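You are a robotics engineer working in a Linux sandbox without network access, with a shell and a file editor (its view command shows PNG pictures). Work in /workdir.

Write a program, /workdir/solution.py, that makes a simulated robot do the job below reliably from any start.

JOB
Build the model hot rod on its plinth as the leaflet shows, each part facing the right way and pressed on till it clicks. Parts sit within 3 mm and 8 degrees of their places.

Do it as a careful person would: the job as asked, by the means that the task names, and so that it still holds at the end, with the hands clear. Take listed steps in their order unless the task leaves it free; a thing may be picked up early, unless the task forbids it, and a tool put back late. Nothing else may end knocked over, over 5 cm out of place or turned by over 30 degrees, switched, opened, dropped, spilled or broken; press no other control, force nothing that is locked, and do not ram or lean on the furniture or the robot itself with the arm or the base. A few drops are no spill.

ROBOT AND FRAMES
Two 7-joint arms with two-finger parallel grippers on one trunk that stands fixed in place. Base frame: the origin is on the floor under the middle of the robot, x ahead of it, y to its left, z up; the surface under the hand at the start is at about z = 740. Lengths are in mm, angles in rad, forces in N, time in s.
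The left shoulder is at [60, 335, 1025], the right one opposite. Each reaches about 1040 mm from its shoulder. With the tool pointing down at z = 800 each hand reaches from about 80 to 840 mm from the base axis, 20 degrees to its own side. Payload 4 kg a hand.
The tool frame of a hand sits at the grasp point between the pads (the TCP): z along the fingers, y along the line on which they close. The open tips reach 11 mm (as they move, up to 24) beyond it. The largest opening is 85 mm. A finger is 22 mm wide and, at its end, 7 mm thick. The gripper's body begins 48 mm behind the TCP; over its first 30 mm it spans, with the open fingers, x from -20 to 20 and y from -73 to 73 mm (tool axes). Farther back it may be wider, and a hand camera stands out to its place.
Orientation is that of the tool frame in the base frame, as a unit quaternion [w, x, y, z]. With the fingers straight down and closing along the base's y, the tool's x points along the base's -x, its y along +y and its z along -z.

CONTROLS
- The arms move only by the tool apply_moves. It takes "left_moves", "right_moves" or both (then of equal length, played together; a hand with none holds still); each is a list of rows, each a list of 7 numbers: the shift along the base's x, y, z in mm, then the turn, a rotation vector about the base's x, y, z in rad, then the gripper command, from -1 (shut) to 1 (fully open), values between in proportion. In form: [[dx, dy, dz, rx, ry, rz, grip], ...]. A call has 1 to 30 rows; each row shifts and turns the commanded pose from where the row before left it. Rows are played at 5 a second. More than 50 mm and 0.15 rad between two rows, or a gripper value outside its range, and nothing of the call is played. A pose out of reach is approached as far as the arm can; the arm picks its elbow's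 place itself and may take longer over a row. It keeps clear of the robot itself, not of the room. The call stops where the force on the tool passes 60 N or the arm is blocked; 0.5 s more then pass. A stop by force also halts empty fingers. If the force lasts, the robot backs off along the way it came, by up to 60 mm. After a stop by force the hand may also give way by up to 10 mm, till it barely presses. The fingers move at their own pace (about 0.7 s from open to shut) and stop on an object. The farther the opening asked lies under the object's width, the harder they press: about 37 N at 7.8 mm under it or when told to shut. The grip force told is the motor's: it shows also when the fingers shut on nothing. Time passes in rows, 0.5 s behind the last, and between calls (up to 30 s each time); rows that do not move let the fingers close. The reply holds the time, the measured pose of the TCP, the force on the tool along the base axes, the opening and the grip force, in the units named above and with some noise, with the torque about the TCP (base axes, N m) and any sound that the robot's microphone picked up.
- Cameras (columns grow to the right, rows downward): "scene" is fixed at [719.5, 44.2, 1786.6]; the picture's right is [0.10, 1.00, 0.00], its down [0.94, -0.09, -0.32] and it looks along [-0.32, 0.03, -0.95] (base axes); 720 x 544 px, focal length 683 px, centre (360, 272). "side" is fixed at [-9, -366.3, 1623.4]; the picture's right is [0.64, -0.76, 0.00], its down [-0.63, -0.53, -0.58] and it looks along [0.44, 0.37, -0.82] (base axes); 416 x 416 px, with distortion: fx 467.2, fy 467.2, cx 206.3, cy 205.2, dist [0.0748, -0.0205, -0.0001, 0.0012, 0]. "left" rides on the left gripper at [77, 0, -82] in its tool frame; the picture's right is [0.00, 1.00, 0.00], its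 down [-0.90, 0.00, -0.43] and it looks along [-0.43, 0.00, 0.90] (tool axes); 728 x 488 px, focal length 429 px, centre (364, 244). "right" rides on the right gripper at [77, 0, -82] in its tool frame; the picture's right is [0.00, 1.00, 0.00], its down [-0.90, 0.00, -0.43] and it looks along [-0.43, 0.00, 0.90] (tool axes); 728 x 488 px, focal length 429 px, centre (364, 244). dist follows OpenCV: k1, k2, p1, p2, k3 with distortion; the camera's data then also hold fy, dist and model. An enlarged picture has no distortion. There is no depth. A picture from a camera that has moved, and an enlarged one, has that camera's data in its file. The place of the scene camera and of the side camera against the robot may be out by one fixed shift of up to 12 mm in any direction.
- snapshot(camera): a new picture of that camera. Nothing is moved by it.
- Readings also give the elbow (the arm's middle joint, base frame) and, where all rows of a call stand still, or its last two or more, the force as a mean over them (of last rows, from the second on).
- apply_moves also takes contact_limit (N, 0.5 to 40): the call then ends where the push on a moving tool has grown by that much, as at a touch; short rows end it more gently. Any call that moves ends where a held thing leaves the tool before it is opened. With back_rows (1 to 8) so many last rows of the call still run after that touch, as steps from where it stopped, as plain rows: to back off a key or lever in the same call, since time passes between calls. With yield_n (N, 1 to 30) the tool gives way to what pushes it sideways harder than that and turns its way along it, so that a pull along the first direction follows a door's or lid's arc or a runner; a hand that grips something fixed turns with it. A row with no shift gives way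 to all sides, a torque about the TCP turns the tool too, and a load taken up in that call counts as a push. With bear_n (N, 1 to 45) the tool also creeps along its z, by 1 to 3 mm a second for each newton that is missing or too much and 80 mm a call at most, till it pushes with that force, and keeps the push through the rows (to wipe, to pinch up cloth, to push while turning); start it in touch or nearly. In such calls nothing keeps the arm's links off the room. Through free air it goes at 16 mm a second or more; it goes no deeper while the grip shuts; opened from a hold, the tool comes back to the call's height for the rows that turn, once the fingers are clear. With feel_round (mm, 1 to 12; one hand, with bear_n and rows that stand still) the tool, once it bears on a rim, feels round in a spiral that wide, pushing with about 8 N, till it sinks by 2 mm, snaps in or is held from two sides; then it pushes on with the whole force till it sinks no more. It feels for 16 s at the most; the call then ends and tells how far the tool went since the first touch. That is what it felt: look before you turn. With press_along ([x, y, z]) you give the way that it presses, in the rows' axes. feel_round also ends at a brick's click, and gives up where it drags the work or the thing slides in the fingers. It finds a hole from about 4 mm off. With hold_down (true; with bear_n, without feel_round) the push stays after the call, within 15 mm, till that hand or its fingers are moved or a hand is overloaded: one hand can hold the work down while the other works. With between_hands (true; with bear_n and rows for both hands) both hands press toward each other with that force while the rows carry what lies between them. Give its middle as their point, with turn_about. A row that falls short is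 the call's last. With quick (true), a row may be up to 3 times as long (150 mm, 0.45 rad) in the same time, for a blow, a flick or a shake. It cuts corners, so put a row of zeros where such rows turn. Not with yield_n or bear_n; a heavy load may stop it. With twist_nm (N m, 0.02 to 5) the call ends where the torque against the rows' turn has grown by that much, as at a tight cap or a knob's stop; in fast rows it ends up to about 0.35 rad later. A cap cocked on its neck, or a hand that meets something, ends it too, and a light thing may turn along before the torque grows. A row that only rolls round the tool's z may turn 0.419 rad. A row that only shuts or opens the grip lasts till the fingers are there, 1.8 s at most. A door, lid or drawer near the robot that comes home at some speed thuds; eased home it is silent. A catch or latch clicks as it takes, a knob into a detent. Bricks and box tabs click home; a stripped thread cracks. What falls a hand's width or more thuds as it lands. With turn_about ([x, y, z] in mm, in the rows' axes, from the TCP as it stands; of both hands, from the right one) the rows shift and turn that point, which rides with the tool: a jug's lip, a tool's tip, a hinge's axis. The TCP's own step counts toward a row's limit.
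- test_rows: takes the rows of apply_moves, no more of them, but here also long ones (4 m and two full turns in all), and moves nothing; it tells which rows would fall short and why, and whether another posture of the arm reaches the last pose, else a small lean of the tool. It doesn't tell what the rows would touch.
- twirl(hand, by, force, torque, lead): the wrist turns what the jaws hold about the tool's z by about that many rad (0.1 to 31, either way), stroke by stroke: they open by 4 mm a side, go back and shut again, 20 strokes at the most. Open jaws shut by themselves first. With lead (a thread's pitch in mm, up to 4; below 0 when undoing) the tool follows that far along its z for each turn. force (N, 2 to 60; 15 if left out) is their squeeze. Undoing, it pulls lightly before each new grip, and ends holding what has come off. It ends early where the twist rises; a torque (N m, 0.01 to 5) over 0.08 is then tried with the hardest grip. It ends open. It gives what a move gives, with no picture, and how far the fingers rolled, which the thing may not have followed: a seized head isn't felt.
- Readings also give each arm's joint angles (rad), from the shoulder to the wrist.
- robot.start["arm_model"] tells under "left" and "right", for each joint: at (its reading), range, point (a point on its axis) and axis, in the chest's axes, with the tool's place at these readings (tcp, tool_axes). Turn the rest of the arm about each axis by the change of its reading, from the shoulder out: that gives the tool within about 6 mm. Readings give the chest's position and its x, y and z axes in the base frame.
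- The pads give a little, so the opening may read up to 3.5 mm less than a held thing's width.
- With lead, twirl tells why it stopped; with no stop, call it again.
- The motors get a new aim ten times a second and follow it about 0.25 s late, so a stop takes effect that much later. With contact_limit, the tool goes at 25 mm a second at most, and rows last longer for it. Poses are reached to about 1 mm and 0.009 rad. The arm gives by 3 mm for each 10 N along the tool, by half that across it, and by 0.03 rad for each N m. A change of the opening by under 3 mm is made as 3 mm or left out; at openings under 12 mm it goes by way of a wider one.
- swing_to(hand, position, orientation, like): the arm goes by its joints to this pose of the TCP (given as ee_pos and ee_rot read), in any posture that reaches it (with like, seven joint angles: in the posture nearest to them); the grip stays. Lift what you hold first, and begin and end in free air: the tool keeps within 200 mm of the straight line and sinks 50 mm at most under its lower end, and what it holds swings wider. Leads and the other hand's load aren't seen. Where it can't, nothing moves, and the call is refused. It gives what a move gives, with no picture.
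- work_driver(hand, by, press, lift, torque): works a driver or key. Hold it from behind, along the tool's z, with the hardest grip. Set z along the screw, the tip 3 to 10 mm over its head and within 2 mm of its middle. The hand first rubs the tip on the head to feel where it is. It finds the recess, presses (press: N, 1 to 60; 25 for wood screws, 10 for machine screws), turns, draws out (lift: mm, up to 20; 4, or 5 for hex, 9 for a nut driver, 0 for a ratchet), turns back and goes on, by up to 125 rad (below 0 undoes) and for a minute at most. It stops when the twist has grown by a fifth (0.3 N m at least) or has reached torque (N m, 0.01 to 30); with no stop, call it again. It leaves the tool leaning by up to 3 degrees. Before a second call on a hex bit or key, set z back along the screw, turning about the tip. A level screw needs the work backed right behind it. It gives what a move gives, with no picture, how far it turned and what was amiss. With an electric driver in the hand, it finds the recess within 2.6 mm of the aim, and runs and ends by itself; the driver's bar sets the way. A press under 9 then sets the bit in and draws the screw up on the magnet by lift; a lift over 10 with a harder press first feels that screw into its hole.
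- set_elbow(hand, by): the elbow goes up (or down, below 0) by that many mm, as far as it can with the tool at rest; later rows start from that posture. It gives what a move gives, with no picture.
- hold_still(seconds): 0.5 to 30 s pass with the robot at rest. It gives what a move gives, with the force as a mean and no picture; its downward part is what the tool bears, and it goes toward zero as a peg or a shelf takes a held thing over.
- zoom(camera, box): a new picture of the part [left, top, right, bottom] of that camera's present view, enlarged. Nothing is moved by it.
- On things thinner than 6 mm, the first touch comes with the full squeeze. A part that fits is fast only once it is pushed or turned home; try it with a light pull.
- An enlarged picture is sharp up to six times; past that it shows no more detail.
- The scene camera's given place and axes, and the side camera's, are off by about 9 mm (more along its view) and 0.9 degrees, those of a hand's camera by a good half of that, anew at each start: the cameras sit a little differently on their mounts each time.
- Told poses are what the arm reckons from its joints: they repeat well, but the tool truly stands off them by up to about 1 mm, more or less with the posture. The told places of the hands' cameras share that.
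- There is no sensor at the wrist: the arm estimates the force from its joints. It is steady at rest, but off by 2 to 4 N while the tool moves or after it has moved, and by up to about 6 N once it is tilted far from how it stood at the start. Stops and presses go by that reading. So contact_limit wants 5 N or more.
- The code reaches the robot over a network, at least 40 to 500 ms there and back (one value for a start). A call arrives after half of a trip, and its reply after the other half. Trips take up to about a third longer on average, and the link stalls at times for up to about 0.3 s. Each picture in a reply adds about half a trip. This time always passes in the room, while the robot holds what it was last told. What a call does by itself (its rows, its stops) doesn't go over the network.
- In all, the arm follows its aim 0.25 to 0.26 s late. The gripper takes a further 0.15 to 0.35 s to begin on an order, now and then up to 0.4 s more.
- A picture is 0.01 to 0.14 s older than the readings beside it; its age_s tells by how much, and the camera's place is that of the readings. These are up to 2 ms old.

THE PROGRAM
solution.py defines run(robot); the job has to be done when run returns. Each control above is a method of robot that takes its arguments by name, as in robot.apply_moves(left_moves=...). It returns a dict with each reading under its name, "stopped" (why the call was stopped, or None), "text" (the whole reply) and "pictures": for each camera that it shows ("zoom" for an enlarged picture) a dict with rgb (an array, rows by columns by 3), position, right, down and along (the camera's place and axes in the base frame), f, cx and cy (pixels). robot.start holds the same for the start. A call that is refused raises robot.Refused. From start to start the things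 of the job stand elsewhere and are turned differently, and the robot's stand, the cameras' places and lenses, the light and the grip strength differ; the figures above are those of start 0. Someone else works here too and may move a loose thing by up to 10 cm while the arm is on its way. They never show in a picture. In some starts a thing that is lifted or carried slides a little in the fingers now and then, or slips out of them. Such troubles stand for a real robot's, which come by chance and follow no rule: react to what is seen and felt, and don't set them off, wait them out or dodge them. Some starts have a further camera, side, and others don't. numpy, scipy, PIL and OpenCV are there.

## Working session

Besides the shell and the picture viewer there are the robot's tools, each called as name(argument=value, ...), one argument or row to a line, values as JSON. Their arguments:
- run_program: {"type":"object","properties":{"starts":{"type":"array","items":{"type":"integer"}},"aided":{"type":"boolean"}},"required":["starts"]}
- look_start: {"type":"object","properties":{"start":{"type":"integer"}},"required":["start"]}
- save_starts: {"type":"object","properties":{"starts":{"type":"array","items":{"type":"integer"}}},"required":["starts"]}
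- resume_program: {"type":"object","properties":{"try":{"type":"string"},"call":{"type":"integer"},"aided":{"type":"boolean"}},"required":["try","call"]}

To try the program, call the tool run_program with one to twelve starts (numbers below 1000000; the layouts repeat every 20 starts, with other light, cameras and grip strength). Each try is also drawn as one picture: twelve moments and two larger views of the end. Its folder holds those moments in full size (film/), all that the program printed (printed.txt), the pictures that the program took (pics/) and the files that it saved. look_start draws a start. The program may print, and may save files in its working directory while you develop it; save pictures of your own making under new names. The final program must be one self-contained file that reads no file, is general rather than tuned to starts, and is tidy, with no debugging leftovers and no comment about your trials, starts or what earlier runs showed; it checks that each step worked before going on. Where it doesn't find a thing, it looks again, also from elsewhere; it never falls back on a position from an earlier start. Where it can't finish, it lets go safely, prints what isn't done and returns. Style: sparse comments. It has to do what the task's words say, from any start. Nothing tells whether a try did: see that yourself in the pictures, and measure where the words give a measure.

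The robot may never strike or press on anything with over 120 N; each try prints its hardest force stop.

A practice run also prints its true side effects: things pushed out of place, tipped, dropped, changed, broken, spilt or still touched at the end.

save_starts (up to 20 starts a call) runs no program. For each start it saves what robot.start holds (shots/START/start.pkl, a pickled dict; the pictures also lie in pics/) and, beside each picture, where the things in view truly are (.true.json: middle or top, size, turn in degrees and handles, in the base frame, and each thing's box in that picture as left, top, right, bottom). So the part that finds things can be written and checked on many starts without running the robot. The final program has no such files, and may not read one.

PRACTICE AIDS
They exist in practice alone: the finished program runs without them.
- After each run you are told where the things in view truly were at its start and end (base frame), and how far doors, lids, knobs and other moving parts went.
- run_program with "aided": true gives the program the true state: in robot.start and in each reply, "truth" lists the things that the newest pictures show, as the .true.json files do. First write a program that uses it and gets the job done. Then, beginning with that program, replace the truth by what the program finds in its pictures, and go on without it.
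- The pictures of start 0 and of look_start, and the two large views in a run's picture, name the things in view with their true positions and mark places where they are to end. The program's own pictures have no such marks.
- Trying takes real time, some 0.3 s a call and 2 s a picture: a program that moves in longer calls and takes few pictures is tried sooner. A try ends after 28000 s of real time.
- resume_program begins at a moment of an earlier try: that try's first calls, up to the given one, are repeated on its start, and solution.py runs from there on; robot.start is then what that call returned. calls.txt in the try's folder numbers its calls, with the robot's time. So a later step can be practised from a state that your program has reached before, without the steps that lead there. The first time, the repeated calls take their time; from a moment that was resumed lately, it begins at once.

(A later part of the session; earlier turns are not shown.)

```bash
cd /workdir; cat src/g_search.py src/h_grasps.py src/h_kcell.py
```

```text
# ---------------------------------------------------------------- finding the parts

SIGHTS = sphere_points(240)
BEARINGS = np.arange(8) * np.pi / 8
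LYING = springs((50, 50, 1.2), (0.018, 0.018, 5))


def upright_on(ups, count):
    """All turns, count for each, that bring these directions of a part upward."""
    spins = np.array([turn(a * Z) for a in np.arange(count) * 2 * np.pi / count])
    return (spins[None] @ np.array([frame(up, across(up)).T for up in ups])[:, None]).reshape(-1, 3, 3)


def resting_faces(shape):
    """The part's upward direction in each stable way of lying, and the angle at which it would topple."""
    inner = np.random.default_rng(0).uniform(shape.low, shape.high, (20000, 3))
    weight = inner[shape.distance(inner) < 0].mean(0)
    hull, found = ConvexHull(shape.corners), []
    sides = np.diff(shape.corners[hull.simplices], axis=1)
    for plane in hull.equations[np.argsort(-np.linalg.norm(np.cross(sides[:, 0], sides[:, 1]), axis=1))]:
        if all(plane[:3] @ up > -0.985 for up, _ in found):
            local = (shape.corners - weight) @ frame(plane[:3], across(plane[:3]))
            height = local[:, 2].max()
            margin = -ConvexHull(local[local[:, 2] > height - 0.15, :2], qhull_options='QJ').equations[:, 2].max()
            if margin > 0.3:
                found.append((-plane[:3], np.arctan2(margin, height)))
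    return found


def resting(shape, R):
    """The pose of a shape, so turned, that touches the floor under the origin."""
    return pose(-R @ shape.centre * [1, 1, 0] - Z * (shape.corners @ R[2]).min(), R)


def laid_down(kind, T, floors):
    """The stable pose on one of the floors that is nearest to T."""
    up = max((T[:3, :3] @ up for up, _ in kind.faces), key=lambda up: up[2])
    lying = resting(kind.shape, turn(unit(np.cross(up, Z)) * np.arccos(min(up[2], 1))) @ T[:3, :3])
    x, y, z = apply(T, kind.shape.centre) - apply(lying, kind.shape.centre)
    return shifted(lying, (x, y, min(floors, key=lambda floor: abs(floor - z))))


class Templates:
    """What a shape shows from each of many directions, as a fixed number of edge and surface points."""
    EDGES, SPOTS = 64, 24

    def __init__(self, shape):
        self.shape = shape
        edges, spots, self.weights = [], [], []
        for sight in SIGHTS:
            eye = shape.centre + 400 * sight
            k = shape.seen_edges(eye)
            lengths = np.cumsum(shape.lengths[k] * np.linalg.norm(np.cross(shape.tangents[k], sight), axis=1))
            edges.append(k[np.searchsorted(lengths, (np.arange(self.EDGES) + 0.5) / self.EDGES * lengths[-1])])
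            k, areas = shape.seen_spots(eye)
            areas = np.cumsum(areas)
            spots.append(k[np.searchsorted(areas, (np.arange(self.SPOTS) + 0.5) / self.SPOTS * areas[-1])])
            self.weights.append(np.r_[[lengths[-1] / self.EDGES] * self.EDGES,
                                      [COLOUR_WEIGHT * areas[-1] / self.SPOTS] * self.SPOTS])
        self.points = np.float32(np.hstack([shape.edge_points[edges], shape.spots[spots]]) - shape.centre)
        self.tangents, self.weights = np.float32(shape.tangents[edges]), np.float32(self.weights)
        self.paints, layers = np.unique(shape.spot_paints[spots].astype(str), return_inverse=True)
        self.layers = layers.reshape(len(SIGHTS), -1) + len(BEARINGS)

    def evidence(self, view, uv, pixels, reach):
        """Layers of the picture round uv, in cells: edges by their bearing, then the paints."""
        steps = (np.arange(4 * reach + 2) - 2 * reach - 0.5) * pixels / 2
        at = uv + np.stack(np.meshgrid(steps, steps), -1)
        level = int(np.clip(np.log2(pixels / 1.7), 0, 3))
        field = sample(view.edge_field(level), at / 2 ** level)
        size = np.linalg.norm(field, axis=2, keepdims=True) + 1e-9
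        agree = np.maximum(-field @ np.float32([np.cos(2 * BEARINGS), np.sin(2 * BEARINGS)]) / size, 0)
        edges = cv2.dilate(saturate(np.sqrt(size)) * agree ** 2, np.ones((3, 3)))
        edges -= 0.2 + 0.4 * cv2.blur(edges.mean(2), (7, 7))[..., None]
        colours = view.colours(at)
        layers = np.dstack([edges] + [paint_evidence(colours, paint) for paint in self.paints])
        layers *= sample(view.free, at)[..., None] / 255
        return layers.reshape(2 * reach + 1, 2, 2 * reach + 1, 2, -1).mean((1, 3)).transpose(2, 0, 1)

    def scores(self, view, place, turns, heights, moves, cell):
        """The evidence in one view for each turn of the shape, at each move from the place."""
        uv, depth = view.project(place)
        pixels = cell * view.f / depth
        to_cells = (view.project(place + np.eye(3))[0] - uv) / pixels
        sight = (unit(view.eye - place) @ turns @ SIGHTS.T).argmax(1)
        carry = np.float32(turns.transpose(0, 2, 1) @ to_cells)
        cells = np.rint(self.points[sight] @ carry + np.float32(heights[:, None, None] * to_cells[2])).astype(int)
        along = self.tangents[sight] @ carry
        bearing = np.rint(np.arctan2(along[..., 1], along[..., 0]) / BEARINGS[1]).astype(int) % len(BEARINGS)
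        shifts, which = np.unique(np.rint(moves @ to_cells).astype(int), axis=0, return_inverse=True)
        reach = abs(cells).max() + abs(shifts).max()
        width = 2 * reach + 1
        index = (np.hstack([bearing, self.layers[sight]]) * width + cells[..., 1] + reach) * width + cells[..., 0] + reach
        used = np.zeros((len(BEARINGS) + len(self.paints)) * width ** 2, bool)
        used[index] = True
        table = np.float32(self.evidence(view, uv, pixels, reach)).ravel()[np.flatnonzero(used)[:, None] + shifts @ [1, width]]
        rows = np.arange(len(turns) + 1) * index.shape[1]
        matrix = csr_matrix((self.weights[sight].ravel(), (np.cumsum(used) - 1)[index].ravel(), rows),
                            (len(turns), len(table)))
        return (matrix @ table)[:, which.ravel()]

    def search(self, views, xy, turns, floors, count):
        """The likeliest distinct poses near a spot of the table, each with its score."""
        shape = self.shape
        cell = shape.radius / 11
        corners = shape.outermost - shape.centre
        heights = -(turns[:, 2] @ corners.T).min(1) - 10
        place = np.r_[xy, TABLE + 10]
        moves = np.array([(i * cell, j * cell, floor - TABLE) for i in range(-8, 9) for j in range(-8, 9)
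                          for floor in floors if i * i + j * j <= 68])
        total = np.zeros((len(turns), len(moves)), np.float32)
        for view in views:
            total += self.scores(view, place, turns, heights, moves, cell) / len(views)
            keep = np.argsort(-total.max(1))[:max(len(turns) // 4, 400)]
            total, turns, heights = total[keep], turns[keep], heights[keep]
        found = []
        for scores, R, height in zip(total, turns, heights):
            if all(np.trace(T[:3, :3].T @ R) < 1 + 2 * np.cos(0.4) for _, T in found):
                found.append((scores.max(), pose(place + moves[scores.argmax()] + height * Z - R @ shape.centre, R)))
                if len(found) == count:
                    break
        return found


def judge(views, shape, T):
    """How much of the pictures a pose accounts for, and how well it does so (about 0.3 to 1 if right)."""
    (edges, length), (paints, area) = edge_support(views, shape, T), paint_support(views, shape, T)
    score = (edges - 0.2) * length + COLOUR_WEIGHT * paints * area
    return score / len(views), score / (0.5 * length + 0.7 * COLOUR_WEIGHT * area + 40)


def likely_spots(views, kind, middle, half, count):
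    """Places in a patch of the table that have the part's paints."""
    grid, shape = table_grid(middle, half, 3.0), kind.shape
    paints, shares = np.unique(shape.spot_paints.astype(str), return_counts=True)
    total = seen = 0
    for view in views:
        uv = view.project(np.dstack([grid, np.full(grid.shape[:2], TABLE + 18)]))[0]
        colours, free = view.colours(uv), sample(view.free, uv) / 255
        total = total + free * np.max([np.minimum(3 * share / shares.sum(), 1) * paint_evidence(colours, paint).clip(0)
                                       for paint, share in zip(paints, shares)], 0)
        seen = seen + free
    response = cv2.GaussianBlur(total / (seen + 1), (0, 0), min(shape.radius / 8, 4))
    spots = []
    while len(spots) < count and response.max() > 0.02:
        spots.append(grid[np.unravel_index(response.argmax(), response.shape)])
        response[np.linalg.norm(grid - spots[-1], axis=2) < 0.8 * shape.radius] = 0
    return spots


def sightings(views, kind, spots, floors=(TABLE, TABLE + BOARD), guesses=(), count=5):
    """Fitted poses of a part at these spots, the best first, as (score, quality, pose)."""
    rough = []
    for xy in spots:
        seeing = [view for view in views if view.shows(np.r_[xy, TABLE + 20][None], 15)[0]] or views
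        rough += kind.templates.search(seeing, xy, kind.turns, floors, count)
    rough.sort(key=lambda pair: -pair[0])
    fitted = [fit(views, kind.shape, T) for T in [*guesses, *(T for _, T in rough[:count])]]
    found, tried = [(*judge(views, kind.shape, T), T) for T in fitted], []
    for T in [*guesses, *fitted]:
        lying = laid_down(kind, T, floors)
        if gap(lying, T)[1] < 0.5 and not any(kind.same(lying, other, 1.0, 0.04) for other in tried):
            tried.append(lying)
            T = fit(views, kind.shape, lying, stiffness=LYING)
            score, quality = judge(views, kind.shape, T)
            found.append((1.12 * score, quality, T))
    return sorted(found, key=lambda found: -found[0])


def search_patch(views, kinds, middle, half, floors=(TABLE, TABLE + BOARD)):
    """Finds one part for each entry of kinds, as far as they show; gives (kind, pose) pairs."""
    found, missing = [], sorted(kinds, key=EASIEST_FIRST.index)
    for count, least in ((3, 0.4), (5, 0.3), (8, 0.22)):
        for kind in list(missing):
            spots = likely_spots(views, kind, middle, half, count)
            for _, quality, T in sightings(views, kind, spots, floors)[:1]:
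                if quality > least:
                    found.append((kind, T))
                    missing.remove(kind)
                    views = [view.behind([(kind.shape, T)]) for view in views]
    return found


# ---------------------------------------------------------------- ways to hold a part

HALF_ROLL = pose(R=turn(np.pi * Z))
STEEPEST, REGRASP, SPARE, ROOMY = 1.26, 4.0, 9, 12.0


def pinches(shape, axis):
    """Sound pinches along an axis, each as (tool pose on the part, width, middle of contact, its spread)."""
    u = across(axis)
    steps = np.arange(-np.ceil(shape.radius), shape.radius) + 0.5
    cells = (steps[:, None, None] * u + steps[:, None] * np.cross(axis, u)).reshape(-1, 3)
    cells += shape.centre - axis * (shape.centre @ axis)
    low, high = shape.spans(cells, axis)
    cells, low, high = (values[low < high] for values in (cells, low, high))
    found, pitch = [], np.sqrt(len(cells)) / 18 + 0.5
    for angle in np.arange(48) * np.pi / 24:
        R = frame(turn(angle * axis) @ u, axis)
        x, _, z = (cells @ R).T
        sides = np.arange(-12, 13) * 1.3 * pitch + (x.min() + x.max()) / 2
        sides, tips = (v.reshape(-1, 1) for v in np.meshgrid(sides, np.arange(z.min() + 5, z.max() + 8, pitch)))

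        def faces(margin):
            under = (abs(x - sides) < 11 + margin) & (z < tips + margin)
            return np.where(under, low, 99).min(1), np.where(under, high, -99).max(1)

        (bottom, top), (outer_bottom, outer_top) = faces(-1.5), faces(1.5)
        contact = (abs(x - sides) < 11) & (z < tips) & (low < bottom[:, None] + 0.6) & (high > top[:, None] - 0.6)
        sound = (outer_top - top < 0.25) & (bottom - outer_bottom < 0.25) & (contact.sum(1) > 5)
        sound &= ~((abs(x - sides) < 20) & (z < tips - 40)).any(1) & (top - bottom < 76)
        for k in np.flatnonzero(sound):
            width, level, touched = top[k] - bottom[k], (top[k] + bottom[k]) / 2, cells[contact[k]]
            found.append((pose(R @ (sides[k, 0], level, tips[k, 0] - tip_reach(width)), R), width,
                          touched.mean(0) + level * axis, np.sqrt(touched.var(0).sum())))
    return found


def tilt_of(tools):
    return np.arccos(np.clip(-tools[..., 2, 2], -1, 1))


@lru_cache(None)
def swept_hand(width):
    """The space that the gripper needs to close on a thing of this width, and points on its surface."""
    opening = min(width + SPARE, 85)
    pad = box(11, (width / 2, opening / 2 + 7.5), (tip_reach(opening) - 37.5, tip_reach(width)))
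    solid = Solid([pad, pad * [1, -1, 1]] + gripper(opening).pieces[2:])
    fine, coarse = solid.surface(3.0)[0], solid.surface(9.0)[0]
    return solid, np.vstack([fine[fine[:, 2] > -40], coarse[coarse[:, 2] <= -40], *solid.pieces[:2]])


def tightest(tool, width, things):
    """The least room between the gripper and the things, with a point and its distance that prove it."""
    solid, points = swept_hand(round(width))
    points = apply(tool, points)
    found = (ROOMY, np.zeros(3), ROOMY)
    for shape, T in things:
        local = apply(inverse(T), points)
        near = np.flatnonzero(((local > shape.low - ROOMY) & (local < shape.high + ROOMY)).all(1))
        if not len(near):
            continue
        apart = shape.distance(local[near])
        if shape in (MAT, RACK):
            apart = np.where(apart > 0, 3 * apart + 1.3, apart)
        if apart.min() < found[0]:
            found = (apart.min(), points[near[apart.argmin()]], max(apart.min(), 0))
        if shape not in (MAT, RACK) and apart.min() < found[0] + 4:
            theirs = apply(T, shape.edge_points)
            apart = solid.distance(apply(inverse(tool), theirs))
            if apart.min() < found[0]:
                found = (apart.min(), theirs[apart.argmin()], 0)
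    return found


def floor_cost(tools, width, floor):
    """What speaks against each of these tool poses over a floor of this height."""
    solid = swept_hand(round(width))[0]
    tilt, room = tilt_of(tools), (tools[:, 2, :3] @ solid.outermost.T).min(1) + tools[:, 2, 3] - floor
    return np.where((tilt < STEEPEST) & (room > 0.1), tilt ** 2 + 2 / np.maximum(room, 1), np.inf)


def room_cost(room):
    return np.where(room > 1.2, 5 / np.maximum(room, 1), np.inf)


class Grasps:
    """All pinches on a kind of part, what speaks against each, and how they turn it over on the table."""

    def __init__(self, kind):
        found = [pinch for axis in kind.pinch_axes for pinch in pinches(kind.shape, axis)]
        found += [(G @ HALF_ROLL, *rest) for G, *rest in found]
        self.tools, self.widths, middles, spreads = (np.array(v) for v in zip(*found))
        self.by_width = [(w, np.flatnonzero(self.widths.round() == w)) for w in np.unique(self.widths.round())]
        self.family = np.unique(self.tools[:, :3, :3].round(3) + 0.0, axis=0, return_inverse=True)[1].ravel()
        on_pad = np.einsum('nji,nj->ni', self.tools[:, :3, :3], middles - self.tools[:, :3, 3])
        depths = np.minimum(tip_reach(self.widths) - on_pad[:, 2], 12 - abs(on_pad[:, 0])).clip(1, 12)
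        self.costs = (5 / (np.minimum(spreads, 7) + 0.5) + 9 / depths
                      + 0.03 * np.linalg.norm(middles - kind.shape.centre, axis=1))
        axes = self.tools[:, :3, 1]
        lever = np.linalg.norm(np.cross(middles * [1, 1, 0], axes), axis=1)
        self.push_costs = np.where(abs(axes[:, 2]) < 0.3, 0.4 * lever / (spreads + 1) + 16 / spreads ** 2, np.inf)
        self.push_costs += 4 * kind.round * (self.tools[:, 2, 0] < 0)  # a camera over the car is in the other hand's way
        faces = [face for face in kind.faces if face[1] > 0.11] + [(X, 0)] * kind.round
        self.rests = [resting(kind.shape, frame(up, across(up)).T) for up, _ in faces]
        self.releases = [(k, T, 0.3 / (topple + 0.1)) for k, (T, (_, topple)) in enumerate(zip(self.rests, faces))]
        for k, (up, topple) in enumerate(faces):
            self.releases += [(k, resting(kind.shape, self.rests[k][:3, :3] @ turn(lean * axis)), 0.3 / topple + 2)
                              for axis in kind.pinch_axes if abs(axis @ up) < 0.25 and topple > 0.25
                              for lean in min(0.26, 0.55 * topple) * np.array([1, -1])]
        self.taking = np.array([self.floor_costs(T, 0) for T in self.rests]) + self.costs
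        self.leaving = np.array([self.floor_costs(T, 0) + cost + REGRASP for _, T, cost in self.releases])

    def floor_costs(self, T, floor):
        costs = np.empty(len(self.tools))
        for width, k in self.by_width:
            costs[k] = floor_cost(T @ self.tools[k], width, floor)
        return costs

    def mount_costs(self, T):
        tilt = tilt_of(T @ self.tools)
        return np.where(tilt < 0.9, 25 * tilt ** 2 + self.push_costs, np.inf)


class Rooms:
    """Upper bounds on the room that each grasp has at one pose of the part, made exact on demand."""

    def __init__(self, grasps, T, things, wanted):
        self.grasps, self.tools, self.things = grasps, T @ grasps.tools, things
        self.bounds = np.where(wanted, ROOMY, 0)
        self.exact = ~wanted

    def settle(self, k):
        """Works out grasp k, and what follows for the others; tells whether that was known already."""
        if self.exact[k]:
            return True
        room, point, apart = tightest(self.tools[k], self.grasps.widths[k], self.things)
        for width, j in self.grasps.by_width:
            j = j[(self.bounds[j] > max(apart, 1.2)) & ~self.exact[j]]
            if len(j):
                local = np.einsum('nji,nj->ni', self.tools[j, :3, :3], point - self.tools[j, :3, 3])
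                self.bounds[j] = np.minimum(self.bounds[j], swept_hand(round(width))[0].distance(local).clip(0) + apart)
        self.bounds[k], self.exact[k] = room, True
        return False


class Kind:
    """A kind of part: it is best pressed on over its crown, and twins are the turns that leave it as it is."""

    def __init__(self, name, side, model, pinch_axes, crown, twins=(0,), depth=5.0):
        self.name, self.side, self.pinch_axes, self.crown, self.depth = name, side, pinch_axes, crown, depth
        self.shape = Shape(*model)
        self.twins = [pose(R=turn(a * Z)) for a in twins]
        self.round = len(twins) > 2

    @cached_property
    def faces(self):
        return resting_faces(self.shape)

    @cached_property
    def templates(self):
        return Templates(self.shape)

    @cached_property
    def grasps(self):
        return Grasps(self)

    @cached_property
    def turns(self):
        ups = [turn(a * Y) @ Z for a in np.linspace(0, np.pi, 17)] if self.round else sphere_points(250)
        return upright_on(ups, 36)

    def same(self, A, B, distance=3.0, angle=0.3):
        return any(np.less(gap(A @ twin, B, self.shape.centre), (distance, angle)).all() for twin in self.twins)


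SPINS, HALF_TURNS = np.arange(24) * np.pi / 12, (0, np.pi)
NARROW = Kind('narrow wheel', 'left', wheel_model(20.0, 12.0), [Y], (0, 0, 12), SPINS, 8.7)
WIDE = Kind('wide wheel', 'right', wheel_model(24.9, 22.0), [Y], (0, 0, 22), SPINS, 18.5)
ENGINE = Kind('engine block', 'left', engine_model(), [X, Y], (0, 0, 35))
BLOWER = Kind('blower', 'left', blower_model(), [X, Y, Z], (0, 0, 20))
SCOOP = Kind('air scoop', 'left', scoop_model(), [X, Y, Z], (2, 0, 18))
RADIATOR = Kind('radiator', 'left', radiator_model(), [X, Y], (0, 0, 44))
LAMPS = Kind('headlamp bar', 'left', lamps_model(), [X, Y, Z], (0, 0, 12))
EXHAUST = Kind('exhaust', 'left', exhaust_model(), [X, Y], (0, -5, 31))
BODY = Kind('body', 'right', body_model(), [X, Y], (0, 0, 9))
SEAT = Kind('seat', 'right', seat_model(), [X, Y, Z], (-5, 0, 11))
COLUMN = Kind('steering column', 'right', column_model(), [X, Y], (-3, 0, 42))
WINDSCREEN = Kind('windscreen', 'right', windscreen_model(), [X, Y], (0, 0, 33), HALF_TURNS)
ROLL_BAR = Kind('roll bar', 'right', roll_bar_model(), [X, Y], (0, 0, 64), HALF_TURNS)
TANK = Kind('tank', 'right', tank_model(), [X, Y], (0, 0, 35), HALF_TURNS)
EASIEST_FIRST = [BODY, ENGINE, SCOOP, RADIATOR, TANK, ROLL_BAR, WIDE, NARROW, EXHAUST, SEAT, BLOWER, WINDSCREEN,
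                 LAMPS, COLUMN]

ENGINE_TOP, BLOWER_TOP, FLOOR, DASH = DECK + 30, DECK + 44.7, DECK + 8.5, DECK + 30.4
LEAFLET = [(kind, pose((x, side * y, z), frame(side * Y, side * X)))
           for kind, (x, y, z) in ((NARROW, FRONT_AXLE), (WIDE, REAR_AXLE)) for side in (1, -1)] + [
    (ENGINE, pose((-48, 0, DECK))),
    (EXHAUST, pose((-48, -31, DECK))), (EXHAUST, pose((-48, 31, DECK)) @ HALF_ROLL),
    (BLOWER, pose((-48, 0, ENGINE_TOP))), (SCOOP, pose((-48, 0, BLOWER_TOP))),
    (LAMPS, pose((-104, 0, DECK))), (RADIATOR, pose((-87, 0, DECK))),
    (BODY, pose((26, 0, DECK))),
    (COLUMN, pose((9, -12.5, FLOOR))), (SEAT, pose((40, -12.5, FLOOR))), (SEAT, pose((40, 12.5, FLOOR))),
    (WINDSCREEN, pose((-6, 0, DASH))),
    (TANK, pose((97, 0, DECK))), (ROLL_BAR, pose((73, 0, DECK)))]


# ---------------------------------------------------------------- the work cell

CLUTTER = 75
CAR_ZONE = Solid([box(135, 62, (0, 118))])
STAND_ZONE = Shape([('any', np.vstack([box((-3, 400), 212, (0, 8)), box((153, 400), 212, (260, 270))]))], step=10)
ANY_STAND = Solid([box((530, 1100), (-450, 550), (TABLE, TABLE + 275))])


class Part:
    """A loose part; its pose is None while it is not known."""

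    def __init__(self, kind, T=None):
        self.kind, self.T, self.last_seen = kind, T, None
        self.sure = self.given_up = False
        self.routes, self.rests, self.presses = None, [], 0

    @property
    def centre(self):
        return apply(self.T, self.kind.shape.centre)


class Cell:
    """The robot, and what is known of the things on the table."""

    def __init__(self, robot):
        self.robot, self.reading = robot, robot.start
        self.clicks, self.sounds = 0, []
        self.hands = {name: Hand(self, name) for name in HANDS}
        self.plinth = self.stand = None
        self.mats, self.boards, self.bumps = {}, [], []
        self.parts = [Part(kind) for kind, _ in LEAFLET]
        self.built, self.car = [(CHASSIS, np.eye(4))], CHASSIS

    def call(self, control, **arguments):
        self.reading = getattr(self.robot, control)(**arguments)
        heard = re.findall('snap|pop', str(self.reading.get('heard')))
        self.clicks += heard.count('snap') - heard.count('pop')
        self.sounds += heard
        return self.reading

    @property
    def has_clicked(self):
        """Whether the part in hand and all before it have clicked on."""
        return self.clicks >= len(self.built)

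    def room(self, points, clutter=CLUTTER):
        """Distance from the space that the things on the table may take up."""
        zones = [(ANY_STAND, np.eye(4)) if self.stand is None else (STAND_ZONE, self.stand)]
        if len(self.built) > 5:
            zones.append((CAR_ZONE, self.plinth))
        flat = points.reshape(-1, 3)
        apart = [flat[:, 2] - TABLE - clutter] + [zone.distance(apply(inverse(T), flat)) for zone, T in zones]
        return np.min(apart, 0).reshape(points.shape[:-1])

    def loose(self, without=None):
        return [(part.kind.shape, part.T) for part in self.parts if part.T is not None and part is not without]

    def fixtures(self):
        return [(STAND_ZONE, self.stand)] + [(shape, self.plinth @ place) for shape, place in self.built]

    def things(self, without=None):
        return self.boards + self.fixtures() + self.loose(without)

    def floor_at(self, point, margin=25):
        """The height of the floor at a point, counting the boards that reach well beyond it."""
        on_board = any((abs(apply(inverse(T), point)[:2]) < shape.high[:2] - margin).all() for shape, T in self.boards)
        return TABLE + BOARD * on_board

    def add_to_car(self, part, place):
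        self.parts.remove(part)
        self.clicks, self.sounds = len(self.built), []
        self.built.append((part.kind.shape, place))
        self.car = Assembly(self.built)
```

```bash
cd /workdir; cat src/i_survey.py src/j_plan.py
```

```text
# ---------------------------------------------------------------- getting to know the table

def slanted(tilt, bearing):
    """The direction that leans from straight down by tilt toward the bearing."""
    return np.array([np.sin(tilt) * np.cos(bearing), np.sin(tilt) * np.sin(bearing), -np.cos(tilt)])


def overview(cell, by):
    views = []
    for hand in cell.hands.values():
        for x, y, direction in ((540, 60, (0.5, -0.2 * hand.side, -1)), (450, 310, (0.35, 0, -1))):
            if hand.go_view(np.array([x, 40 + y * hand.side, TABLE]) + by, direction, 480):
                views.append(hand.look())
    return views


def find_roughly(cell):
    """Looks for the plinth and the leaflet's stand behind it, from further places if need be."""
    views = [hand.look(settle=False) for hand in cell.hands.values()]
    for by in ((0, 0, 0), (-90, 0, 0), (60, 0, 30)):
        views += overview(cell, by)
        guesses = sweep(views, CHASSIS, (480, 40), (240, 330), np.arange(0, 360, 4), 4)
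        support, plinth = best_of((rough_support(views, CHASSIS, T), T) for T in guesses)
        guesses = sweep(views, STAND, plinth[:2, 3] + (190, 0), (130, 200), np.arange(-24, 25, 3), 4)
        stand_support, stand = best_of((rough_support(views, STAND, T), T) for T in guesses)
        note('rough', support, stand_support)
        if support > 0.42 and stand_support > 0.3:
            break
    if support < 0.38:
        raise Trouble('the plinth is not to be seen')
    cell.plinth, cell.stand = plinth, stand
    grid = table_grid(plinth[:2, 3], (120, 400), 10)
    for hand in cell.hands.values():
        hand.wood = np.median(np.vstack([on_grid(view, view.softened, grid, TABLE)[on_grid(view, view.free, grid, TABLE) > 0]
                                         for view in views if view.hand is hand]), axis=0)
    return views


def calibrate_cameras(cell, views):
    close, middle = [], apply(cell.plinth, (0, 0, 45))
    for hand in list(cell.hands.values())[::-1]:
        hand.other.park()
        for yaw, tilt, height in ((0, 0.15, 190), (1.4, 0, 105), (0, -0.2, 110), (-1.4, 0, 180)):
            axes = [turn(-tilt * Y) @ turn((yaw + a) * Z) @ DOWN for a in (0, 0.3, -0.3)]
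            if hand.go_any([pose(middle - R @ (77 - 0.38 * (height + 82), 0, height), R) for R in axes]):
                close.append(hand.look(middle, 110, tiles=2))
    plinth = best_of((rough_support(close, CHASSIS, T), T) for T in (cell.plinth, cell.plinth @ HALF_ROLL))[1]
    cell.plinth = calibrate(close + [v for v in views if share_shown(v, CHASSIS, plinth) > 0.7], plinth)[0]
    for view in views:
        view.T = view.told @ view.hand.correction
    cell.stand = best_fit(views, STAND, [cell.stand])[1]


def find_board(cell, views, shape, middle, half, degrees):
    views = [view.behind([(STAND, cell.stand), (CHASSIS, cell.plinth)] + cell.boards) for view in views]
    support, T = best_fit(views, shape, sweep(views, shape, middle, half, degrees, 3))
    note('board', support, T)
    return T if support > 0.2 else None


def look_over(hand, point, radius, distance, count=4):
    """Enlarged views of a patch of the table from several sides."""
    hand.other.park()
    views = []
    for tilt, bearing in ((0.5, 1.3), (0.5, 0), (0.5, -1.3), (0.1, np.pi), (0.45, 0.65), (0.45, -0.65), (0.2, 0)):
        if len(views) < count and hand.go_view(point, slanted(tilt, bearing * hand.side), distance):
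            views.append(hand.look(point, radius, tiles=2 if radius > 100 else 1).behind(hand.load))
    if not views:
        raise NoWay(f'the {hand.name} camera cannot get over {point.round()}')
    return views


def take_stock(cell, views, middle, half, wanted):
    """Checks the parts that should lie in a patch of the table, and searches it for those wanted that are missing."""
    views = [view.behind([(STAND_ZONE, cell.stand), (cell.car, cell.plinth)]) for view in views]
    for part in cell.parts:
        if part.T is not None and (abs(part.centre[:2] - middle) < half).all():
            shape, others = part.kind.shape, [view.behind(cell.loose(part)) for view in views]
            if sum(share_shown(view, shape, part.T) for view in others) > 1.5:
                T = fit(others, shape, part.T)
                part.last_seen, part.T = part.centre, T if judge(others, shape, T)[1] > 0.22 else None
    missing = [part for part in cell.parts if part.T is None and wanted(part) and part not in (
        hand.held for hand in cell.hands.values())]
    floors = [TABLE, TABLE + BOARD]
    if (abs(cell.plinth[:2, 3] - middle) < np.add(half, 60)).all() and any(part.last_seen is not None for part in missing):
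        floors += [TABLE + 15.6, TABLE + DECK + 4]
    views = [view.behind(cell.loose()) for view in views]
    for kind, T in search_patch(views, [part.kind for part in missing], middle, half, floors):
        part = next(part for part in missing if part.kind is kind and part.T is None)
        part.T, part.sure = T, False
        note('found', kind.name, T)


def survey(cell):
    wide = find_roughly(cell)
    calibrate_cameras(cell, wide)
    for hand in cell.hands.values():
        likely, degrees = cell.plinth[:2, 3] + (20, 290 * hand.side), np.arange(-9, 10, 3)
        mat = find_board(cell, wide, MAT, likely, (130, 150), degrees)
        middle = (likely if mat is None else mat[:2, 3]) + (-30, 0)
        views = look_over(hand, np.r_[middle, TABLE + 15], 230, 470)
        mat = cell.mats[hand.name] = find_board(cell, views + wide, MAT, middle + (30, 0), (90, 90), degrees)
        if mat is None:
            raise Trouble(f'the {hand.name} mat is not to be seen')
        cell.boards.append((MAT, mat))
        rack = find_board(cell, views + wide, RACK, mat[:2, 3] + (-175, 0), (60, 130), np.arange(-36, 37, 4))
        cell.boards += [] if rack is None else [(RACK, rack)]
        take_stock(cell, views, mat[:2, 3] + (-30, 0), (190, 180), lambda part: part.kind.side == hand.name)


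def recognise(cell, views, part):
    """Takes the part's pose afresh from close pictures; tells whether it is there."""
    kind, views = part.kind, [view.behind(cell.fixtures() + cell.loose(part)) for view in views]
    lowest = apply(part.T, kind.shape.corners)[:, 2].min()
    floors = [TABLE, TABLE + BOARD] + [lowest] * int(lowest > TABLE + BOARD + 4)
    spots = [part.centre[:2], *likely_spots(views, kind, part.centre[:2], (27, 27), 1)]
    found = sightings(views, kind, spots, floors, [part.T])
    favour = 1.12 if part.sure else 1.03
    _, quality, T = max(found, key=lambda f: f[0] * (favour if kind.same(f[2], part.T, 8, 0.5) else 1))
    note('examine', kind.name, quality, gap(T, part.T, kind.shape.centre), [round(f[0]) for f in found], show=(views, kind.shape, T))
    part.last_seen, part.T = part.centre, T if quality > 0.3 else None
    return quality > 0.3


def search_for(cell, part):
    """Looks for a missing part where it was last, and then all over the table; tells whether it is found."""
    sides = sorted(cell.mats, key=lambda name: name != part.kind.side)
    mats = [cell.mats[name][:2, 3] + (-30, 0) for name in sides]
    patches = [] if part.last_seen is None else [(part.last_seen[:2], 130)]
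    patches += [(mats[0], 200), (cell.plinth[:2, 3] + (-40, 0), 200), (mats[1], 200)]
    patches += sorted(((xy, 150) for xy in table_grid(cell.plinth[:2, 3] + (170, 0), (260, 650), 260).reshape(-1, 2)),
                      key=lambda patch: np.linalg.norm(patch[0] - patches[0][0]))
    for middle, half in patches:
        hand = cell.hands['left' if middle[1] > cell.plinth[1, 3] else 'right']
        with suppress(NoWay):
            views = look_over(hand, np.r_[middle, TABLE + 15], half + 10, 170 + 1.5 * half)
            take_stock(cell, views, middle, (half, half), lambda other: other.last_seen is not None or other is part)
            if part.T is not None:
                recognise(cell, look_over(hand, part.centre, part.kind.shape.radius + 20, 250, count=2), part)
        if part.T is not None:
            break
    part.given_up = part.T is None
    return not part.given_up


def level(T):
    return pose((*T[:2, 3], TABLE), frame(Z, T[:3, 1]))


def refit_car(cell, views):
    """Takes the car's pose afresh from these pictures; tells whether they bear it out."""
    found = []
    for reaches in ((2, 1, 0.6), (5, 2.5, 1.2, 0.6), (14, 7, 3, 1.2, 0.6)):
        stiffness = springs((reaches[0], reaches[0], 0.8), (0.004, 0.004, reaches[0] / 100))
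        T = fit(views, cell.car, cell.plinth, reaches, stiffness, level(cell.plinth), starts=16)
        found.append((firm(*edge_support(views, cell.car, T)) - 0.03 * len(found), T))
        if found[-1][0] > 0.5:
            break
    support, T = best_of(found)
    note('car', support, [f[0] for f in found], apply(inverse(cell.plinth), T[:3, 3]), np.degrees(turn_vector(T[:3, :3] @ cell.plinth[:3, :3].T)), show=(views, cell.car, T))
    if support > 0.27:
        cell.plinth = T
    return support > 0.27


def search_for_car(cell, hand):
    views = look_over(hand, cell.plinth[:3, 3] + 30 * Z, 230, 470, count=3)
    views = [view.behind([(STAND_ZONE, cell.stand)]) for view in views]
    guesses = sweep(views, CHASSIS, cell.plinth[:2, 3], (130, 130), np.arange(0, 360, 4), 4)
    support, T = best_fit(views, cell.car, [cell.plinth] + guesses + [T @ HALF_ROLL for T in guesses])
    if support < 0.25:
        raise Trouble('the car is not to be seen')
    cell.plinth = T


# ---------------------------------------------------------------- planning

def spun(kind, T):
    """The poses to try for a part: a wheel's spin is free, and its x axis is best upward."""
    if not kind.round:
        return [T]
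    axle = T[:3, 2]
    T = pose(T[:3, 3], frame(axle, np.cross(axle, Z) if abs(axle[2]) < 0.999 else Y))
    return [T] if abs(axle[2]) < 0.5 else [T @ twin for twin in kind.twins[::4]]


def strains(hand, grasps, T, costs, backs):
    """What the arm has against each grasp on a part at T, going by the best one of each orientation."""
    order = np.argsort(costs)[:np.isfinite(costs).sum()]
    families, first = np.unique(grasps.family[order], return_index=True)
    found = np.full(grasps.family.max() + 1, np.inf)
    if len(order):
        tools = T @ grasps.tools[order[first]]
        found[families] = 0.6 * hand.access(tools, backs(tools))[2]
    return found[grasps.family]


def along_tool(tools):
    return -40 * tools[..., :3, 2]


class Routes:
    """For one hand: the cost of putting a part on with each grasp, and of getting there by turning it over."""

    def __init__(self, cell, hand, part, place):
        grasps, M = part.kind.grasps, cell.plinth @ place
        self.mount = grasps.mount_costs(M)
        self.mount += strains(hand, grasps, M, self.mount + grasps.costs, lambda _: 25 * M[:3, 2])
        self.rooms = Rooms(grasps, M, cell.things(part), np.isfinite(self.mount))
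        for costs in grasps.taking:
            while not self.rooms.settle((costs + self.direct).argmin()):
                pass
        rests = [rest for rest, _, _ in grasps.releases]
        stale = np.array([6.0 * part.rests.count(rest) for rest in rests])
        self.to_go = np.full(len(grasps.rests), 99.0)
        for _ in range(5):
            self.onward = grasps.leaving + (self.to_go[rests] + stale)[:, None]
            totals = grasps.taking + np.minimum(self.direct, self.onward.min(0))
            self.to_go, self.next = totals.min(1).clip(0, 99), totals.argmin(1)

    @property
    def direct(self):
        return self.mount + room_cost(self.rooms.bounds)


def free_spots(cell, hand, part, count=7):
    """Places on and beside the hand's mat with most room for the part, and what speaks against each."""
    radius = part.kind.shape.radius
    on_mat = table_grid((0, 0), (MAT.high[:2] - radius) // 15 * 15, 15).reshape(-1, 2)
    beside = table_grid((0, hand.side * (MAT.high[1] + radius + 20)), (60, 0), 20).reshape(-1, 2)
    spots = apply(cell.mats[hand.name], [(*xy, BOARD) for xy in on_mat] + [(*xy, 0) for xy in beside])
    spots[:, 2] = [TABLE + BOARD] * len(on_mat) + [TABLE] * len(beside)
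    others = np.vstack([apply(T, shape.edge_points[::3]) for shape, T in cell.fixtures() + cell.loose(part)] + cell.bumps)
    free = cKDTree(others[:, :2]).query(spots[:, :2])[0] - radius
    costs = np.where(free > 8, 40 / np.clip(free, 8, 70), np.inf) + 0.3 * (spots[:, 2] == TABLE)
    found = []
    while len(found) < count and np.isfinite(costs.min()):
        found.append((spots[costs.argmin()], costs.min()))
        costs[np.linalg.norm(spots - found[-1][0], axis=1) < 35] = np.inf
    return found


def release_width(part, grip, width, rest, T):
    """The width that the fingers have to clear: the whole part's, if it is to tip over from T into its rest."""
    tips = gap(T, part.kind.grasps.rests[rest])[1] > 0.1
    return min(2 * abs(apply(inverse(grip), part.kind.shape.corners)[:, 1]).max(), 76) if tips else width


def find_spot(cell, hand, part, grip, width, rest, T):
    """Where to let the part go, turned as T, so that it can be taken up well again; and a posture over there."""
    grasps, things = part.kind.grasps, cell.things(part)
    following = part.routes.next[rest]
    again, again_width = grasps.rests[rest] @ grasps.tools[following], grasps.widths[following]
    options = [(pose(spot, turn(a * np.pi / 6 * Z)), cost) for spot, cost in free_spots(cell, hand, part) for a in range(12)]
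    if not options:
        return None
    places, costs = (np.array(v) for v in zip(*options))
    high, _, strain = hand.access(places @ T @ grip, 20 * Z)
    costs = costs + 0.6 * strain
    k = np.flatnonzero(np.isfinite(costs))
    if len(k):
        costs[k] += 0.6 * hand.access(places[k] @ again, along_tool(places[k] @ again))[2]
    best, least, widths = None, np.inf, {width, release_width(part, grip, width, rest, T)}
    for k in np.argsort(costs):
        if costs[k] + 2 * room_cost(ROOMY) >= least:
            break
        cost = costs[k] + room_cost(min(tightest(places[k] @ T @ grip, w, things)[0] for w in widths))
        cost += room_cost(tightest(places[k] @ again, again_width, things)[0])
        if cost < least:
            best, least = (places[k], high[k]), cost
    return best


def plan_pick(cell, hand, part, aside):
    """The best grasp: the tool's pose, the width, and the way to let go on the table (None: onto the car)."""
    grasps, routes, things, plans = part.kind.grasps, part.routes, cell.things(part), []
    for T in spun(part.kind, part.T):
        pick = grasps.costs + grasps.floor_costs(T, cell.floor_at(part.centre))
        pick += strains(hand, grasps, T, pick, along_tool)
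        rooms = Rooms(grasps, T, things, np.isfinite(pick))
        onward, spot_searches = routes.onward + 3, 0
        elsewhere = onward.min(0)
        while spot_searches < 8:
            direct = routes.direct + (np.inf if aside else 0)
            total = pick + room_cost(rooms.bounds) + np.minimum(direct, elsewhere)
            k = total.argmin()
            if not np.isfinite(total[k]):
                break
            if not rooms.settle(k) or (direct[k] <= elsewhere[k] and not routes.rooms.settle(k)):
                continue
            tool, width = T @ grasps.tools[k], grasps.widths[k]
            if not np.isfinite(hand.access(tool[None], along_tool(tool))[2][0]):
                pick[grasps.family == grasps.family[k]] = np.inf
                continue
            release = None if direct[k] <= elsewhere[k] else onward[:, k].argmin()
            if release is None or find_spot(cell, hand, part, grasps.tools[k], width, *grasps.releases[release][:2]):
                plans.append((total[k], T, tool, width, release))
                break
            onward[release, grasps.family == grasps.family[k]] = np.inf
            elsewhere, spot_searches = onward.min(0), spot_searches + 1
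    if not plans:
        raise Hemmed(f'no way to take the {part.kind.name}')
    cost, part.T, *plan = min(plans, key=lambda found: found[0])
    note('plan', part.kind.name, hand.name, cost, 'up', part.T[2, :3], 'tilt', np.degrees(tilt_of(plan[0])), 'w', plan[1],
         'room', tightest(plan[0], plan[1], things)[0], None if plan[2] is None else grasps.releases[plan[2]][1][2, :3])
    return plan


def fingertip_poses(cell, point, leans):
    """Poses in which the shut fingers touch a point of the car from above, each with its lean."""
    for lean, bearing, roll in [(0, 0, roll) for roll in range(4)] + list(itertools.product(leans, range(8), range(4))):
        R = cell.plinth[:3, :3] @ turn(turn(bearing * np.pi / 4 * Z) @ X * lean) @ turn(roll * np.pi / 2 * Z) @ DOWN
        tips = box(11, 7.5, (tip_reach(0),) * 2) @ R.T
        yield pose(point - tips[tips[:, 2] < tips[:, 2].min() + 0.5].mean(0), R), lean


def plan_press(hand, options, way, things, frail=(), other_q=None):
    """The best of these (cost, tool pose) pairs for the shut hand: the pose, and the postures from free air to it."""
    options = sorted(options, key=lambda option: option[0])
    for first in range(0, len(options), 80):
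        costs, tools = (np.array(v) for v in zip(*options[first:first + 80]))
        high, low, strain = hand.access(tools, -20 * way, other_q)
        for k in np.argsort(costs + 0.4 * strain)[:np.isfinite(strain).sum()]:
            if tightest(shifted(tools[k], -3 * way), 0, things)[0] > 1 and tightest(tools[k], 0, frail)[0] > 7:
                note('press plan', costs[k], strain[k], np.degrees(tilt_of(tools[k])))
                return tools[k], np.linspace(high[k], low[k], 3)
    raise NoWay(f'no way for the {hand.name} hand to press on the car')


def plan_hold_down(cell, worker, tool, postures):
    """How the other hand can press the chassis down beside the axle, clear of the worker in these postures."""
    centres, radii = worker.spheres(postures)
    work, local, options = apply(inverse(cell.plinth), tool[:3, 3]), hand_spheres(0), []
    for x, y, z in HOLD_DOWN_SPOTS:
        for T, lean in fingertip_poses(cell, apply(cell.plinth, (x, -np.sign(work[1]) * y, z)), (0.3, 0.55, 0.8)):
            apart = np.linalg.norm(apply(T, local[:, :3])[:, None, None] - centres, axis=3) - radii - local[:, 3, None, None]
            if apart.min() > 10:
                options.append((((x - work[0]) / 30) ** 2 + 3 * lean ** 2 + 10 / min(apart.min(), 30), T))
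    return plan_press(worker.other, options, -Z, cell.things(), cell.fixtures()[2:], postures)
```

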